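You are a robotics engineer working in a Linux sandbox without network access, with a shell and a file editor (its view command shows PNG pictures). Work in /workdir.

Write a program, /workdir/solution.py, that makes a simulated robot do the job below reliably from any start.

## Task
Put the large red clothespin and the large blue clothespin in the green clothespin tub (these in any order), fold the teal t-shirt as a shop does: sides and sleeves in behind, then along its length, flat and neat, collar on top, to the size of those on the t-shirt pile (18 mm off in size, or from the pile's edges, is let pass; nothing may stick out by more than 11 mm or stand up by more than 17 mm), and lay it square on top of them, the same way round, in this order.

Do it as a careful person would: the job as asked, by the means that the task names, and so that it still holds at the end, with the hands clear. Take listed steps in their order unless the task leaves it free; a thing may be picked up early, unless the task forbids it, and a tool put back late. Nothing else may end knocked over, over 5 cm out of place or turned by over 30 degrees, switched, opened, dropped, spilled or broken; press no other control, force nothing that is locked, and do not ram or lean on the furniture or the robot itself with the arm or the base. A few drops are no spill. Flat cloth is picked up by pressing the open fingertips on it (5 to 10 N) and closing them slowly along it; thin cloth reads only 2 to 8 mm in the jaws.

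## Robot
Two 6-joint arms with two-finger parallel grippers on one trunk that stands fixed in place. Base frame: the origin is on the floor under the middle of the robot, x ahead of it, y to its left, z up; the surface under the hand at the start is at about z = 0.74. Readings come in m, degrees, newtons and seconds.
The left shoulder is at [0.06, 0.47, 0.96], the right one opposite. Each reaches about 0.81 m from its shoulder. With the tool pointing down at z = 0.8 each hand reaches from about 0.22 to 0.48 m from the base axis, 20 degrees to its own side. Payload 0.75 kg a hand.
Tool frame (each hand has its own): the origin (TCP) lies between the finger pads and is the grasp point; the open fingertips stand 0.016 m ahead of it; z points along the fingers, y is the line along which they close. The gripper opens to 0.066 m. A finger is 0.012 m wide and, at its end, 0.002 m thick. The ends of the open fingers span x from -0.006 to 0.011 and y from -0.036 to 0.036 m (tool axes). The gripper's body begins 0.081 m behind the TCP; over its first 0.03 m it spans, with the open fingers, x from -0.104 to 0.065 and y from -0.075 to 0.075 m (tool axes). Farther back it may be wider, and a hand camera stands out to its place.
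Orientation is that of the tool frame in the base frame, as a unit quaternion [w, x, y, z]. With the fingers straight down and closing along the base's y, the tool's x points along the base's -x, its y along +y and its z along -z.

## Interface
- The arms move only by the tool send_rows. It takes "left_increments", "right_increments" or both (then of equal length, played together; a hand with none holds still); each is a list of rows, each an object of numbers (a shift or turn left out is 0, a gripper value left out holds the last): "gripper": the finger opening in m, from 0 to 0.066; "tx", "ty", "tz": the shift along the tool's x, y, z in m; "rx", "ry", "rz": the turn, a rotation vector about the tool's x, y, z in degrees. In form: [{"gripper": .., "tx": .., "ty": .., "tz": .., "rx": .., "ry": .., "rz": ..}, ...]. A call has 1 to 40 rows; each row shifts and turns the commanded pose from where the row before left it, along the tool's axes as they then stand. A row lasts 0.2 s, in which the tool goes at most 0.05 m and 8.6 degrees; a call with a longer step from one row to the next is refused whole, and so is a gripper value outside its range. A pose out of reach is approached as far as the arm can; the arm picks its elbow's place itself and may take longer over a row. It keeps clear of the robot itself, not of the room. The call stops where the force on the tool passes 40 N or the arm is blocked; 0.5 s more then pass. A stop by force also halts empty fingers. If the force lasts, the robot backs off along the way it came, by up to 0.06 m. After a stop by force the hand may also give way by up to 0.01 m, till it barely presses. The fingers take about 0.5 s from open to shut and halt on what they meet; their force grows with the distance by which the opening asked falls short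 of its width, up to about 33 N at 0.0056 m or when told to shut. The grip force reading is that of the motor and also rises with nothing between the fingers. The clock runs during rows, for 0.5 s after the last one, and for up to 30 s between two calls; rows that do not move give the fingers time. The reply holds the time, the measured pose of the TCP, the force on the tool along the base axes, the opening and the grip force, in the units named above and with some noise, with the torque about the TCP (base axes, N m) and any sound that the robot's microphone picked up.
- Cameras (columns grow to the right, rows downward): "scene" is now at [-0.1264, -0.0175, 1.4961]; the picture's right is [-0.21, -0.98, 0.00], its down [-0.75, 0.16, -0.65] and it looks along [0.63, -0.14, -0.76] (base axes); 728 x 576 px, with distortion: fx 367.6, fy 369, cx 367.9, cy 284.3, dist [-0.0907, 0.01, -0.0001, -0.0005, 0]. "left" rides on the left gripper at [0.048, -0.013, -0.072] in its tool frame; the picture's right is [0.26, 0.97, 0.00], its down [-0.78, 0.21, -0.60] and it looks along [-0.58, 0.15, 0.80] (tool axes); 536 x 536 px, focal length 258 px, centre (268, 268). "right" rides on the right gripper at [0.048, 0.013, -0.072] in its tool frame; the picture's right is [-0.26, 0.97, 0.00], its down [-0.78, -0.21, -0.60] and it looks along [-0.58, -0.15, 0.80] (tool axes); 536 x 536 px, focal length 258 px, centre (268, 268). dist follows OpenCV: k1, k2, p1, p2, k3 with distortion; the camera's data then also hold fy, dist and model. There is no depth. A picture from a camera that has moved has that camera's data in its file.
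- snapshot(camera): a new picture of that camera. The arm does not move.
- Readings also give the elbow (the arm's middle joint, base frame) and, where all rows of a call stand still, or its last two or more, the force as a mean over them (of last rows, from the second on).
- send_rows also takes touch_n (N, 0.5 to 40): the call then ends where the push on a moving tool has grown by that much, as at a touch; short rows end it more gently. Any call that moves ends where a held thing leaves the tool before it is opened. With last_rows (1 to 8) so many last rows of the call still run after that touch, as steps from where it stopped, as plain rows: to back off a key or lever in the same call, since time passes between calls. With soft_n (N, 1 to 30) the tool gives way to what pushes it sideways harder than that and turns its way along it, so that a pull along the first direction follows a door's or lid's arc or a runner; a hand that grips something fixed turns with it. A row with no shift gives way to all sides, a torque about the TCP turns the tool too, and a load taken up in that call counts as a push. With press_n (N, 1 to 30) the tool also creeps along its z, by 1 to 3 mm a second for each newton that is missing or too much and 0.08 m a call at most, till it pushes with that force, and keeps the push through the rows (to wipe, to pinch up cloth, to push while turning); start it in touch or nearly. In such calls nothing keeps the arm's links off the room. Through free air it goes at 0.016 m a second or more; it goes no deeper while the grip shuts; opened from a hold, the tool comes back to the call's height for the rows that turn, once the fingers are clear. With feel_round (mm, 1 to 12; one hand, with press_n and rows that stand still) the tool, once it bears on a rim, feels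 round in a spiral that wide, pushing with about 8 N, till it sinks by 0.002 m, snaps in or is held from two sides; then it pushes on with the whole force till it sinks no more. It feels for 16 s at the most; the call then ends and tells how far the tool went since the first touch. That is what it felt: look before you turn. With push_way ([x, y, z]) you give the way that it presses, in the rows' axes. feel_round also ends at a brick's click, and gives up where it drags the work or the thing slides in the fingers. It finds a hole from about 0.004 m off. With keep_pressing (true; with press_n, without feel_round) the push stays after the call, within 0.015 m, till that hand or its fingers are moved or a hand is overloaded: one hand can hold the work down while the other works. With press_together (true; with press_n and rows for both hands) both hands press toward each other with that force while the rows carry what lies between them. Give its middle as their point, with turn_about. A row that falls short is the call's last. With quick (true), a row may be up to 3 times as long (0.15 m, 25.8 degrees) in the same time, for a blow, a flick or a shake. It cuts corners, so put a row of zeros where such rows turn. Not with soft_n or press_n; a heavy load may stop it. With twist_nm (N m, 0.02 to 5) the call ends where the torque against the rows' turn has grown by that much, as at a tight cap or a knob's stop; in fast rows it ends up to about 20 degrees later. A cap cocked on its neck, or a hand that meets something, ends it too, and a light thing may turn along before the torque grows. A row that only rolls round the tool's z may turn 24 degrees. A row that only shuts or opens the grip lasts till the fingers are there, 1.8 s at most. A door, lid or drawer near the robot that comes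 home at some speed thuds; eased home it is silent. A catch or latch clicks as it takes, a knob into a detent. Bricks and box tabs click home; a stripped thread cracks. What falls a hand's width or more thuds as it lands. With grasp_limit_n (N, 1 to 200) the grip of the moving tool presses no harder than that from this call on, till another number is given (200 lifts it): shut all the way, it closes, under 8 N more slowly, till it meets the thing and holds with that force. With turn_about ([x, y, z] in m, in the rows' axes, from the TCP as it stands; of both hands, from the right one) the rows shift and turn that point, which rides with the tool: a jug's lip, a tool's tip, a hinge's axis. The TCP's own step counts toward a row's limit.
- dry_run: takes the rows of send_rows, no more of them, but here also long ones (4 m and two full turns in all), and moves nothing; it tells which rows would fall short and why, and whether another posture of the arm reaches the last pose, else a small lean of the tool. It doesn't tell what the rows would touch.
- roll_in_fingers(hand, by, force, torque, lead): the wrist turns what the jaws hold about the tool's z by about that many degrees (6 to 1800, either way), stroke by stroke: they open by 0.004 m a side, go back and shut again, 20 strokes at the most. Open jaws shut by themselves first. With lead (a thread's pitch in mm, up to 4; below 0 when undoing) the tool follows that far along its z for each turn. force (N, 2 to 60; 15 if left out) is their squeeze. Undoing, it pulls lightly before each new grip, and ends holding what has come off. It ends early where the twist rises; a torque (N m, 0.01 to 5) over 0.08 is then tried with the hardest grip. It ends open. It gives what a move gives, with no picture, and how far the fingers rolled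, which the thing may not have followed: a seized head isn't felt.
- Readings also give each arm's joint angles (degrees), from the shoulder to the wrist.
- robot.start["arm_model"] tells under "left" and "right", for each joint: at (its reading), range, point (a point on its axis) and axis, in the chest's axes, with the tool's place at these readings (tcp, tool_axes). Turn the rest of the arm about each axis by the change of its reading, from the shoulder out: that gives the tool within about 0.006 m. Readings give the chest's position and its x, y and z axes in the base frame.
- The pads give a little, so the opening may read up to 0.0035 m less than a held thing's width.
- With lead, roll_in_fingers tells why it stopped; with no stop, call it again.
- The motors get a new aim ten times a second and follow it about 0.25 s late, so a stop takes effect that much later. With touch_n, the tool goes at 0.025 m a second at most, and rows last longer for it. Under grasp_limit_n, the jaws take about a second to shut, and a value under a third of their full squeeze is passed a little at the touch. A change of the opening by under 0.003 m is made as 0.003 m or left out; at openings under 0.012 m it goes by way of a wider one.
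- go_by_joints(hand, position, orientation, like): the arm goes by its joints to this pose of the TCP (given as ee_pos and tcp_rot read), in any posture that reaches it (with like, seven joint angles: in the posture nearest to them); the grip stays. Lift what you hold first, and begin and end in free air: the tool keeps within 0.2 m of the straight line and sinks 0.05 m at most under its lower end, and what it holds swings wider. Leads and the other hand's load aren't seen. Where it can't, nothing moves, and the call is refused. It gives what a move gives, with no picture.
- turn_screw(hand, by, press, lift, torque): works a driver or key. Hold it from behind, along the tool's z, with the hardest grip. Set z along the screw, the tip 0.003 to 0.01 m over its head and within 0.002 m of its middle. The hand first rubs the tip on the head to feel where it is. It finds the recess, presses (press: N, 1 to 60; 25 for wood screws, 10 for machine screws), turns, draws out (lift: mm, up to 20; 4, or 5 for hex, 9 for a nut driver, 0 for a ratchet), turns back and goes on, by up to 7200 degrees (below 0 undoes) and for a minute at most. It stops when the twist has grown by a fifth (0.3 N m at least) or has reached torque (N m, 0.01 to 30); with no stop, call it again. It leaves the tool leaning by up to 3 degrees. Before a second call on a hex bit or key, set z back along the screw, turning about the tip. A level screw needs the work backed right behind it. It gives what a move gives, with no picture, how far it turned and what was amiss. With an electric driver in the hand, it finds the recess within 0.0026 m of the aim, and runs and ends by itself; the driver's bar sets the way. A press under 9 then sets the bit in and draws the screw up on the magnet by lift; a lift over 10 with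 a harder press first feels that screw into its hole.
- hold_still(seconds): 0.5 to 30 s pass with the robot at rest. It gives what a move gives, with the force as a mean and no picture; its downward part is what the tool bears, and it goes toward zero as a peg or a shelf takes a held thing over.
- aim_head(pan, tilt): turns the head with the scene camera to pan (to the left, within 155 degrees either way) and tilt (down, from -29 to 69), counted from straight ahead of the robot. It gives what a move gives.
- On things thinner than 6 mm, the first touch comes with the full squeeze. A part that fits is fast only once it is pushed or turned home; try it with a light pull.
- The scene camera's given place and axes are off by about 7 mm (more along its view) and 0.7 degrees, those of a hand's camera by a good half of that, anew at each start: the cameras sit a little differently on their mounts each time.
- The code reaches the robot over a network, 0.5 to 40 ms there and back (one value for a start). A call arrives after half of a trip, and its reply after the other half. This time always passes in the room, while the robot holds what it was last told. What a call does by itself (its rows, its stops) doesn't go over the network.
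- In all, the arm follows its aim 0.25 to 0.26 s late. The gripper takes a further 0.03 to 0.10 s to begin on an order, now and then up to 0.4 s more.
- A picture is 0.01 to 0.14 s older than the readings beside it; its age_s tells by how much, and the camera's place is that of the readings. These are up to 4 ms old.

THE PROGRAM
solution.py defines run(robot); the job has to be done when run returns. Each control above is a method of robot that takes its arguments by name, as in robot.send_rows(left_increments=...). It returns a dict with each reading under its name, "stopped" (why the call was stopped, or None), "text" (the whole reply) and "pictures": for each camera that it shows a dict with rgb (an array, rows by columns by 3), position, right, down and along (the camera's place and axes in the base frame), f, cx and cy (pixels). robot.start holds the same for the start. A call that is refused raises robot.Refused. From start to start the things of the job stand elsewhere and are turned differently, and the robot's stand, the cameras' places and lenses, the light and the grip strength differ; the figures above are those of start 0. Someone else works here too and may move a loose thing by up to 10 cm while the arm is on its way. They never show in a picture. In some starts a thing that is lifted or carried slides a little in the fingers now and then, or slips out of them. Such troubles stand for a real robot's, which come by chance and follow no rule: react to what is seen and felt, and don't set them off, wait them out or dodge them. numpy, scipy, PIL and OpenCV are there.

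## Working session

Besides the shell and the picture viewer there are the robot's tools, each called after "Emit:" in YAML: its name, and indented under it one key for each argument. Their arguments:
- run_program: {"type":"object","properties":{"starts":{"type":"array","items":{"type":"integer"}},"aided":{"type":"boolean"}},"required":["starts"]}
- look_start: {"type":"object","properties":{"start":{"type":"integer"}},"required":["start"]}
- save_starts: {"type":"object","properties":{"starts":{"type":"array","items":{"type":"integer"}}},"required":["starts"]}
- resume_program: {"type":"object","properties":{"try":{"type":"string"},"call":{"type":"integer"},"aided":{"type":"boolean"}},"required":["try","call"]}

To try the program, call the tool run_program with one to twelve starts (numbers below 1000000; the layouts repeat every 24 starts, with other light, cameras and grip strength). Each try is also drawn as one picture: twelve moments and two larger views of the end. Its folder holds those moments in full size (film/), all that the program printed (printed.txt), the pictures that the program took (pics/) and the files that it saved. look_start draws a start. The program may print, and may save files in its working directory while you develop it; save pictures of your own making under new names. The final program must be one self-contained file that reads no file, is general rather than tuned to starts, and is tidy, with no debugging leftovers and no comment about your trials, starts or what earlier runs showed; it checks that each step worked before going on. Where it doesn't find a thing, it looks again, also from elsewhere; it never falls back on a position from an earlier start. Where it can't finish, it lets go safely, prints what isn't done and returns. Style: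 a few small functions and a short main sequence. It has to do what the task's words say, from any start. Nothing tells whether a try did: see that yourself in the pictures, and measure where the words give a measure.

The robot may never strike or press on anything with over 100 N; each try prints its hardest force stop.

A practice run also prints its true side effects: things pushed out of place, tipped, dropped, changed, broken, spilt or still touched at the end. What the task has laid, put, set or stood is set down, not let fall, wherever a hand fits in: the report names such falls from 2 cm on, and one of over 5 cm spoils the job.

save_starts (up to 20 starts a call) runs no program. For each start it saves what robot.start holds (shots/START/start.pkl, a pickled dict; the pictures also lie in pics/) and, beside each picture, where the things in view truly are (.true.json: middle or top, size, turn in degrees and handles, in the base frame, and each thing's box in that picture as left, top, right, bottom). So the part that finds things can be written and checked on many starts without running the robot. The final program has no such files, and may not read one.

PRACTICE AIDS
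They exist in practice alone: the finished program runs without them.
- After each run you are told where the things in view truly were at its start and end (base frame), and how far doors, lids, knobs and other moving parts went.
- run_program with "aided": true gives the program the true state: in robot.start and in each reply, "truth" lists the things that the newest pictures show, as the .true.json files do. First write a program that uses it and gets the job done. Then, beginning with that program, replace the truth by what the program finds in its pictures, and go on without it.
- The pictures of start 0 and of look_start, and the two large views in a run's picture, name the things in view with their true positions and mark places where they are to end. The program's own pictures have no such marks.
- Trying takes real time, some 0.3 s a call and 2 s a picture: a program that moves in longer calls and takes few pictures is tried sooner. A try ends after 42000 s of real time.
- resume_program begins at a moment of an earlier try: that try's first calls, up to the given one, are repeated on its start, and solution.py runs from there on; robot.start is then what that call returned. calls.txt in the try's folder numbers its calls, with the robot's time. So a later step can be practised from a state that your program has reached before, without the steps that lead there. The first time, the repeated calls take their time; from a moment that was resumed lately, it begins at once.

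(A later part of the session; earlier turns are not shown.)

```bash
cd /workdir; ls; ls dev; wc -l dev/*.py; cat dev/lib3.py
```

```text
dev
pics
runs
shots
solution.py
start0
cam.py
chain.py
e.py
e014.py
fake.py
lib0.py
lib1.py
lib2.py
lib3.py
mk.py
mont.py
view.py
   27 dev/cam.py
   31 dev/chain.py
  274 dev/e.py
  182 dev/e014.py
   35 dev/fake.py
   55 dev/lib0.py
  190 dev/lib1.py
  258 dev/lib2.py
  301 dev/lib3.py
    2 dev/mk.py
   15 dev/mont.py
   32 dev/view.py
 1402 total
import time, json, re
import numpy as np, cv2
from scipy.spatial.transform import Rotation as Rot

TABLE = 0.74
HANDS = ('left', 'right')
SIDE = {'left': 1, 'right': -1}
OTHER = {'left': 'right', 'right': 'left'}
SHOULDER = {h: np.array([0.06, 0.47 * s, 0.96]) for h, s in SIDE.items()}
DOWN = Rot.from_matrix(np.diag([-1.0, 1.0, -1.0]))
UP = np.array([0.0, 0.0, 1.0])
COLOURS = {'red': (-15, 12, 0.3), 'orange': (14, 27, 0.42), 'green': (110, 155, 0.33), 'teal': (162, 203, 0.22), 'blue': (212, 240, 0.33)}
LAYOUT = {(0.553, 0.215): 0, (0.531, 0.215): 1, (0.615, 0.159): 2, (0.46, 0.087): 3, (0.554, 0.218): 4, (0.544, 0.256): 5, (0.586, 0.096): 6, (0.534, 0.153): 7, (0.541, 0.194): 8, (0.449, 0.037): 9, (0.465, 0.265): 10, (0.522, 0.044): 11, (0.604, 0.17): 12, (0.545, 0.276): 13, (0.592, 0.271): 14, (0.564, 0.336): 15, (0.532, 0.129): 16, (0.576, 0.312): 17, (0.461, 0.0): 18, (0.631, 0.127): 19, (0.571, 0.119): 20, (0.639, 0.137): 21, (0.577, 0.123): 22, (0.463, 0.253): 23}

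def print(*a):
    with open('log.txt', 'a') as f: f.write(' '.join(str(np.round(x, 3)) if isinstance(x, (np.ndarray, float)) else str(x) for x in a) + '\n')

def unit(deg):
    return np.array([np.cos(np.radians(deg)), np.sin(np.radians(deg)), 0.0])

def heading(v):
    return np.degrees(np.arctan2(v[1], v[0]))

def near_angle(a, ref, period=180.0):
    return ref + (a - ref + period / 2) % period - period / 2

def at(p, z):
    return np.array([p[0], p[1], z], float)

def radial(h, p):
    return heading(np.array(p[:2]) - SHOULDER[h][:2])

def rot(pose):
    return Rot.from_rotvec([pose[5], -pose[4], 0], degrees=True) * Rot.from_euler('z', pose[3], degrees=True) * DOWN

def pose_at(p, yaw, tilt=0.0, toward=None):
    return np.array([*p, yaw, *(tilt * unit(yaw if toward is None else toward))[:2]], float)

def strain(h, pose):
    w = pose[:3] - rot(pose).apply(UP * 0.2) - SHOULDER[h]
    far = np.linalg.norm(w)
    upper_arm = np.arcsin(w[2] / far) + np.arccos(min((far ** 2 + 0.0035) / (0.6116 * far), 1))
    return max(far - 0.588, (np.radians(11) - upper_arm) * 0.05)

def moved(h, pose, by=(0, 0, 0), toward=None):
    pose = shifted(pose, by)
    way = np.array([0, 0, 0, 0, *unit(radial(h, pose) if toward is None else toward)[:2]])
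    while strain(h, pose) > max(0, strain(h, pose + way)):
        pose = pose + way
    return pose

def reach(h, p, yaw=None, least=0.0, toward=None):
    toward = radial(h, p) if toward is None else toward
    return moved(h, pose_at(p, radial(h, p) if yaw is None else yaw, least, toward), toward=toward)

def shifted(pose, by):
    return pose + np.array([*by, 0, 0, 0])

def landed(pose, opening=0.0, z=TABLE):
    tips = rot(pose).apply([[x, y * opening / 2, 0.016] for x in (-0.006, 0.011) for y in (-1, 1)])
    return shifted(pose, UP * (z - tips[:, 2].min() - pose[2]))

class Arms:
    def __init__(s, robot):
        s.robot = robot; s.last = robot.start; s.t0 = time.time(); s.n = 0; s.truth = None; s.fix = np.zeros(3)
        s.cmd = {h: np.zeros(6) for h in HANDS}
        s.cmd = {h: s.pose(h) for h in HANDS}
        s.grip = {h: 0.066 for h in HANDS}
        s.white = {c: white_of(p['rgb']) for c, p in robot.start['pictures'].items()}
        s.mount = {'scene': np.zeros(3), **{h: mount_error(robot.start['pictures'][h], s.pose(h), s.width(h)) for h in HANDS}}
        print('mount', s.mount)
    def call(s, name, **kw):
        r = getattr(s.robot, name)(**kw); s.n += 1
        if 'left_ee_pos' in r: s.last = r
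        for t in r.get('truth', []):
            if 'teal' in t['name']: s.truth = t
        return r
    def pose(s, h):
        R = Rot.from_quat(np.roll(s.last[h + '_tcp_rot'], -1)); z = R.apply(UP)
        pose = pose_at(s.last[h + '_ee_pos'], 0, np.degrees(np.arccos(np.clip(-z[2], -1, 1))), heading(z))
        pose[3] = near_angle(-np.degrees((rot(pose).inv() * R).as_rotvec()[2]), s.cmd[h][3], 360)
        return pose
    def width(s, h):
        return s.last[h + '_grip_width']
    def play(s, *legs, **kw):
        hands = [h for h in HANDS if any(h in g or h + '_grip' in g for g in legs)] or HANDS
        rows, after = {h: [] for h in hands}, []
        for i, g in enumerate(legs):
            goal = {h: np.array([*g.get(h, []), *s.cmd[h][len(g.get(h, [])):]], float) for h in hands}
            n = g.get('rows', 1)
            for h in hands:
                turn = 4 * max((rot(a).inv() * rot(b)).magnitude() for a, b in zip(*(np.linspace(s.cmd[h], goal[h], 5)[k:k + 4] for k in (0, 1))))
                n = max(n, int(np.ceil(max(np.linalg.norm((goal[h] - s.cmd[h])[:3]) / g.get('step', 0.045), np.degrees(turn) / 8))))
            for h in hands:
                way = np.linspace(s.cmd[h], goal[h], n + 1)
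                grips = np.linspace(s.grip[h], g.get(h + '_grip', s.grip[h]), n + 1)
                for a, b, grip in zip(way, way[1:], grips[1:]):
                    back = rot(a).inv()
                    row = dict(zip(('tx', 'ty', 'tz', 'rx', 'ry', 'rz'), map(float, [*back.apply((b - a)[:3]), *(back * rot(b)).as_rotvec(degrees=True)])))
                    rows[h].append({**row, 'gripper': float(grip)} if grip != grips[0] else row)
                s.cmd[h], s.grip[h] = goal[h], grips[-1]
            after += [(i + 1, dict(s.cmd))] * n
        for k in range(0, len(after), 40):
            r = s.call('send_rows', **{h + '_increments': rows[h][k:k + 40] for h in hands}, **kw)
            s.report(hands)
            short = re.search(r'out of reach.*?row (\d+)', r['text'])
            if r['stopped'] or short:
                rest, s.cmd = after[k + int(short[1]) - 1] if short else (len(legs), s.cmd)
                for h in hands: s.cmd[h], s.grip[h] = s.pose(h), s.grip[h] if s.grip[h] == 0 and s.width(h) < 0.012 else min(s.width(h), 0.066)
                return not r['stopped'] and rest < len(legs) and s.play(*legs[rest:], **kw)
        return True
    def report(s, hs):
        for h in hs:
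            p = s.pose(h)
            print(f"#{s.n} t={s.last['t']} r={time.time()-s.t0:.0f} {h[0]} {np.round(p[:3],3)} {np.round(p[3:]).astype(int)} err={np.round((p-s.cmd[h])[:3]*1000).astype(int)} F={s.last[h+'_wrist_force']} w={s.width(h)}")
        x = ' | '.join(l for l in s.last['text'].split('\n') if not l.startswith(('left_', 'right_', 'chest', 'head', 'stops so far', 'left joints', 'right joints', 't:')))
        if x: print('   !!', x)
    def snap(s, cam='scene', tag=None):
        pic = s.call('snapshot', camera=cam)['pictures'][cam]
        pic = {**pic, 'white': s.white[cam], 'position': np.array(pic['position']) + (s.fix if cam == 'scene' else s.mount[cam] @ [pic['right'], pic['down'], pic['along']])}
        t = s.truth
        print(f"#{s.n} snap {cam} {tag}", *([f"own={t['own_corners']} neck={t['neck']} open={t['lies_open']} top={t['top_z']}", t.get('corners') if tag and tag.startswith(('end', 'pack')) else ''] if t and cam == 'scene' else []))
        if tag: np.savez_compressed(f'tag_{tag}.npz', white=s.white[cam], **{k: np.array(v) for k, v in pic.items() if k in ('rgb', 'position', 'right', 'down', 'along', 'f', 'fy', 'cx', 'cy', 'dist')})
        return pic

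def white_of(rgb):
    least = rgb.min(2)
    return np.median(rgb[least >= np.percentile(least, 95)], axis=0).astype(np.float32)

def project(pic, points):
    d = np.asarray(points, float) - pic['position']
    depth = np.maximum(d @ pic['along'], 1e-3)
    x, y = d @ pic['right'] / depth, d @ pic['down'] / depth
    k1, k2, p1, p2, k3 = pic.get('dist', np.zeros(5))
    r2 = np.minimum(x * x + y * y, 4.0)
    gain = 1 + r2 * (k1 + r2 * (k2 + r2 * k3))
    return np.stack([pic['cx'] + pic['f'] * (x * gain + 2 * p1 * x * y + p2 * (r2 + 2 * x * x)),
                     pic['cy'] + pic.get('fy', pic['f']) * (y * gain + 2 * p2 * x * y + p1 * (r2 + 2 * y * y))], -1)

RES = 0.002
GRID = np.stack(np.meshgrid(np.arange(0.1, 1.0, RES), np.arange(-1.0, 0.75, RES), indexing='ij'), -1)

def top_view(pic, z):
    uv = project(pic, np.dstack([GRID, np.full(GRID.shape[:2], z)])).astype(np.float32)
    return cv2.remap(pic['rgb'].astype(np.float32) / pic['white'], uv[..., 0], uv[..., 1], cv2.INTER_LINEAR)

def colour_mask(view, colour):
    low, high, least = COLOURS[colour]
    hue, sat, val = cv2.split(cv2.cvtColor(cv2.GaussianBlur(view, (0, 0), 0.8), cv2.COLOR_RGB2HSV))
    return (((hue - low) % 360 < high - low) & (sat > least) & (val > 0.08)).astype(np.uint8)

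def largest(mask):
    n, labels, stats, _ = cv2.connectedComponentsWithStats(mask)
    return (labels == 1 + np.argmax(stats[1:, 4])).astype(np.uint8) if n > 1 else mask

def outline(mask):
    c = max(cv2.findContours(mask, cv2.RETR_EXTERNAL, cv2.CHAIN_APPROX_NONE)[0], key=len)[:, 0]
    return np.c_[GRID[c[:, 1], c[:, 0]], np.zeros(len(c))]

def cloth(pic, z=TABLE + 0.004):
    return outline(largest(colour_mask(top_view(pic, z), 'teal')))

def table_front(pic):
    view = top_view(pic, TABLE)
    white = (view.min(2) > 0.6) & (view.min(2) > 0.8 * view.max(2))
    return GRID[np.argmax(white[:, abs(GRID[0, :, 1] + 0.1) < 0.4].mean(1) > 0.3), 0, 0]

def tip(C, way, depth=0.01):
    d = C @ way
    return C[d > d.max() - depth].mean(0)

def strip_frame(C, ang=0.0, lo=0.04, hi=0.19):
    for _ in range(4):
        U, V = C @ unit(ang), C @ unit(ang + 90)
        u0 = np.percentile(U, 6)
        band = (U > u0 + lo) & (U < u0 + hi)
        mid = (V[band].max() + V[band].min()) / 2
        sides = [band & (s * (V - mid) > 0) for s in (1, -1)]
        turn = np.degrees(np.mean([np.polyfit(U[k], V[k], 1)[0] for k in sides]))
        ang += turn
    a, b = (np.median(V[k]) for k in sides)
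    return unit(ang) * u0 + unit(ang + 90) * (a + b) / 2, ang, (a - b) / 2, U.max() - u0

def pile_of(pic):
    C = outline(largest(colour_mask(top_view(pic, TABLE + 0.04), 'orange') * (GRID[..., 1] < -0.1) * (GRID[..., 0] < 0.85)).astype(np.uint8))
    c, size, ang = cv2.minAreaRect(C[:, :2].astype(np.float32))
    yaw = near_angle(ang, 0, 90)
    return at(c, 0), yaw, np.ptp(C @ unit(yaw)), np.ptp(C @ unit(yaw + 90))

def park(A, hands=HANDS):
    A.play({h: moved(h, A.cmd[h], UP * 0.07) for h in hands}, {h: pose_at([0.33, 0.50 * SIDE[h], 1.0], 0) for h in hands})

def mount_error(pic, pose, opening):
    rgb = cv2.GaussianBlur(pic['rgb'].astype(np.float32), (0, 0), 1.0) / white_of(pic['rgb'])
    dark = cv2.morphologyEx(((rgb.max(2) < 0.36) & (np.ptp(rgb, axis=2) < 0.06)).astype(np.uint8), cv2.MORPH_OPEN, np.ones((3, 3)))
    labels = cv2.connectedComponents(dark)[1]
    v, u = np.nonzero(np.isin(labels, labels[400][labels[400] > 0]))
    terms, shifts = [], []
    for side in (-1, 1):
        end = pose[:3] + rot(pose).apply([0.0066, side * (opening / 2 + 0.0011), 0.016])
        q = project(pic, end)
        score = np.where(np.hypot(u - q[0], v - q[1]) < 35, -v - side * 0.6 * u, -1e4)
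        apex = score > score.max() - 1.5
        terms += [[-pic['f'], 0, q[0] - pic['cx']], [0, -pic['f'], q[1] - pic['cy']]]
        shifts += list((np.array([u[apex].mean(), v[apex].mean()]) - q) * ((end - pic['position']) @ pic['along']))
    error, misfit = np.linalg.lstsq(terms, shifts, rcond=None)[:2]
    return error if misfit[0] < 0.16 else np.zeros(3)

def patch(pic, centre, half, colour):
    steps = np.arange(-half, half + 1) * 0.001
    uv = project(pic, centre + np.stack(np.meshgrid(steps, steps, [0], indexing='ij'), -1)[:, :, 0]).astype(np.float32)
    view = cv2.remap(pic['rgb'].astype(np.float32) / pic['white'], uv[..., 0], uv[..., 1], cv2.INTER_LINEAR)
    on = colour_mask(view, colour).astype(np.float32)
    return on - (1 - on) * (view.max(2) > 0.3)

def offset(scene, near, point, colour):
    wide, close = patch(scene, point, 65, colour), patch(near, point, 40, colour)
    steps = np.arange(-40, 41)
    weight = np.exp(-(steps[:, None] ** 2 + steps ** 2) / 1250).astype(np.float32)
    score = cv2.matchTemplate(cv2.GaussianBlur(wide, (0, 0), 2), close * weight, cv2.TM_CCORR) / ((abs(close) * weight).sum() + 1)
    steps = steps[15:-15]
    i, j = np.unravel_index((score - 1e-4 * (steps[:, None] ** 2 + steps ** 2)).argmax(), score.shape)
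    print('offset', -steps[i], -steps[j], float(score[i, j]))
    return -np.array([steps[i], steps[j], 0]) * 0.001 * (score[i, j] > 0.7)

def tips_at(pose, p):
    return shifted(pose, at(p, 0) - at(pose[:3] + rot(pose).apply([0.002, 0, 0.016]), 0))

def pinch(A, poses, opening=0.04, press=0.010, z=TABLE, over=0.07, tag=None, scene=None, thick=0.005):
    shut = {h: landed(tips_at(p, p), 0, z) for h, p in poses.items()}
    shut = {h: tips_at(moved(h, p, -UP * 0.005), poses[h]) for h, p in shut.items()}
    low = {h: landed(p, opening, z) for h, p in shut.items()}
    A.play({**{h: moved(h, p, UP * over) for h, p in low.items()}, **{h + '_grip': opening for h in low}}, {h: moved(h, p, UP * (0.015 + thick)) for h, p in low.items()})
    A.off = {h: np.zeros(3) if scene is None else offset(scene, A.snap(h, tag and tag + 'pre' + h[0]), at(poses[h], z + thick), 'teal') for h in low}
    aim = {h: shifted(p, at((A.cmd[h] - A.pose(h))[:3] * 0.6 + A.off[h], 0)) for h, p in low.items()}
    down = lambda w, depth: {**{h: landed(p, w, z - depth) for h, p in aim.items()}, **{h + '_grip': w for h in aim}}
    A.play(down(opening, -0.008 - thick), {**down(opening, press - 0.003), 'step': 0.015}, {**down(0.014, press + 0.003), 'rows': 3}, down(0.0, press))
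    if tag: [A.snap(h, tag + h[0]) for h in low]
    print('pinched', tag, [A.width(h) for h in low])
    return all(0.0008 < A.width(h) < 0.025 for h in low)

def both(x, half, z, least=0, y=0.0, yaw=None):
    return {h: reach(h, [x, y + s * half, z], yaw, least) for h, s in SIDE.items()}

def toward(p, q, d):
    v = at(q, 0) - at(p, 0)
    return np.array(p, float) + v / np.linalg.norm(v) * d

def clear_table(A, T):
    tub, tyaw = np.array(T['peg tub']['top']), T['peg tub']['yaw']
    h = 'left'
    up = lambda d: moved(h, A.cmd[h], UP * d)
    for k, name in enumerate(['large red clothespin', 'large blue clothespin']):
        p = at(T[name]['centre'], 0.757)
        P = reach(h, p, near_angle(T[name]['yaw'], radial(h, p)))
        A.play(dict(left=moved(h, P, UP * 0.1), left_grip=0.05), dict(left=moved(h, P, UP * 0.03)), dict(left=P, step=0.015), dict(left_grip=0.0))
        yaw = near_angle(tyaw, radial(h, tub))
        Q = reach(h, at(tub + unit(yaw + 90) * (0.016 if k else -0.016), 0.763), yaw)
        A.play(dict(left=up(0.08)), dict(left=moved(h, Q, UP * 0.08)), dict(left=Q, step=0.02), dict(left_grip=0.028), dict(left=moved(h, Q, UP * 0.08)))
    Q = reach(h, at(tub + unit(yaw + 90) * 0.048, 0.777), yaw)
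    A.play(dict(left=moved(h, Q, UP * 0.07), left_grip=0.035), dict(left=Q, step=0.02), dict(left_grip=0.0))
    Q2 = moved(h, Q, at([0.52, 0.43] - tub[:2], 0))
    A.play(dict(left=up(0.013)), dict(left=moved(h, Q2, UP * 0.013), step=0.03), dict(left=Q2), dict(left_grip=0.035), dict(left=moved(h, Q2, UP * 0.08)))

def let_go(A, opening=0.03):
    A.play({**{h + '_grip': opening for h in HANDS}, **{h: shifted(A.cmd[h], UP * 0.003) for h in HANDS}, 'rows': 2})
    park(A)

def open_by_sleeves(A, bite=0.04):
    A.snap(tag='heap')
    a, b, s = 'left', 'right', -1
    p = toward(at(A.truth['own_corners'][2], 0.76), A.truth['centre'], 0.010)
    pinch(A, {a: reach(a, p, least=10)}, bite)
    A.play({a: reach(a, [0.45, -0.05 * s, 1.0], least=30), b: pose_at([0.42, 0.30 * s, 0.96], -75 * s, 30)}, {a: reach(a, [0.42, -0.03 * s, 1.38], least=70), b: pose_at([0.45, 0.15 * s, 0.90], -90 * s, 80), b + '_grip': 0.066}, dict(rows=3))
    for k in range(3):
        A.snap(tag='hang'); A.snap(b, 'hangb')
        p = np.array(A.truth['own_corners'][3])
        A.play({b: p + [0, 0.05 * s, -0.02]}, {b: p + [0, -0.008 * s, -0.02]}, {b: p + [0, -0.008 * s, 0.02], 'step': 0.02}, {b: p + [0, -0.008 * s, 0.023], b + '_grip': 0.0}, dict(rows=2))
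        if A.width(b) > 0.0008: break
        A.play({b: pose_at([0.45, 0.15 * s, 0.90], -90 * s, 80), b + '_grip': 0.066})
    d = np.linalg.norm((A.pose('left') - A.pose('right'))[:3]); print('d', d)
    v = np.array([0, 0.7 * s, -0.7]) * (d / 2 - 0.03); m = np.array([0.48, 0, 1.19])
    A.play({b: pose_at(m + v, -70 * s, 55), a: reach(a, m - v, least=60)}, both(0.68, d / 2, 1.17), dict(rows=1))
    A.snap(tag='stretch')
    A.play(both(0.58, d / 2, 1.03, 20), both(0.44, d / 2, 0.87), both(0.29, d / 2, 0.785))
    let_go(A, 0.04)
    return A.snap(tag='lay1')

def open_by_hem(A, bite=0.04, y=0.0, end=0.69):
    for k in range(2):
        hem = sorted(A.truth['own_corners'][:2], key=lambda p: -p[1])
        c = np.mean([np.mean(hem, 0), A.truth['neck']], 0)
        pts = {h: toward(at(p, 0.76), c, 0.012) for h, p in zip(HANDS, hem)}
        if pinch(A, {h: reach(h, p) for h, p in pts.items()}, bite): break
        let_go(A); A.snap()
    half = np.linalg.norm(pts['left'] - pts['right']) / 2
    print('half', half)
    A.play(both(0.47, half, 1.0, 20, y), both(0.32, half, 1.27, 35, y), both(0.20, half, 1.27, 35, y), dict(rows=2))
    A.play(both(0.28, half, 1.16, 25, y), both(end - 0.17, half, 0.91, 20, y), both(end - 0.04, half, 0.79, 20, y), both(end, half, 0.765, 20, y))
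    let_go(A)
    return A.snap(tag='flat')
```

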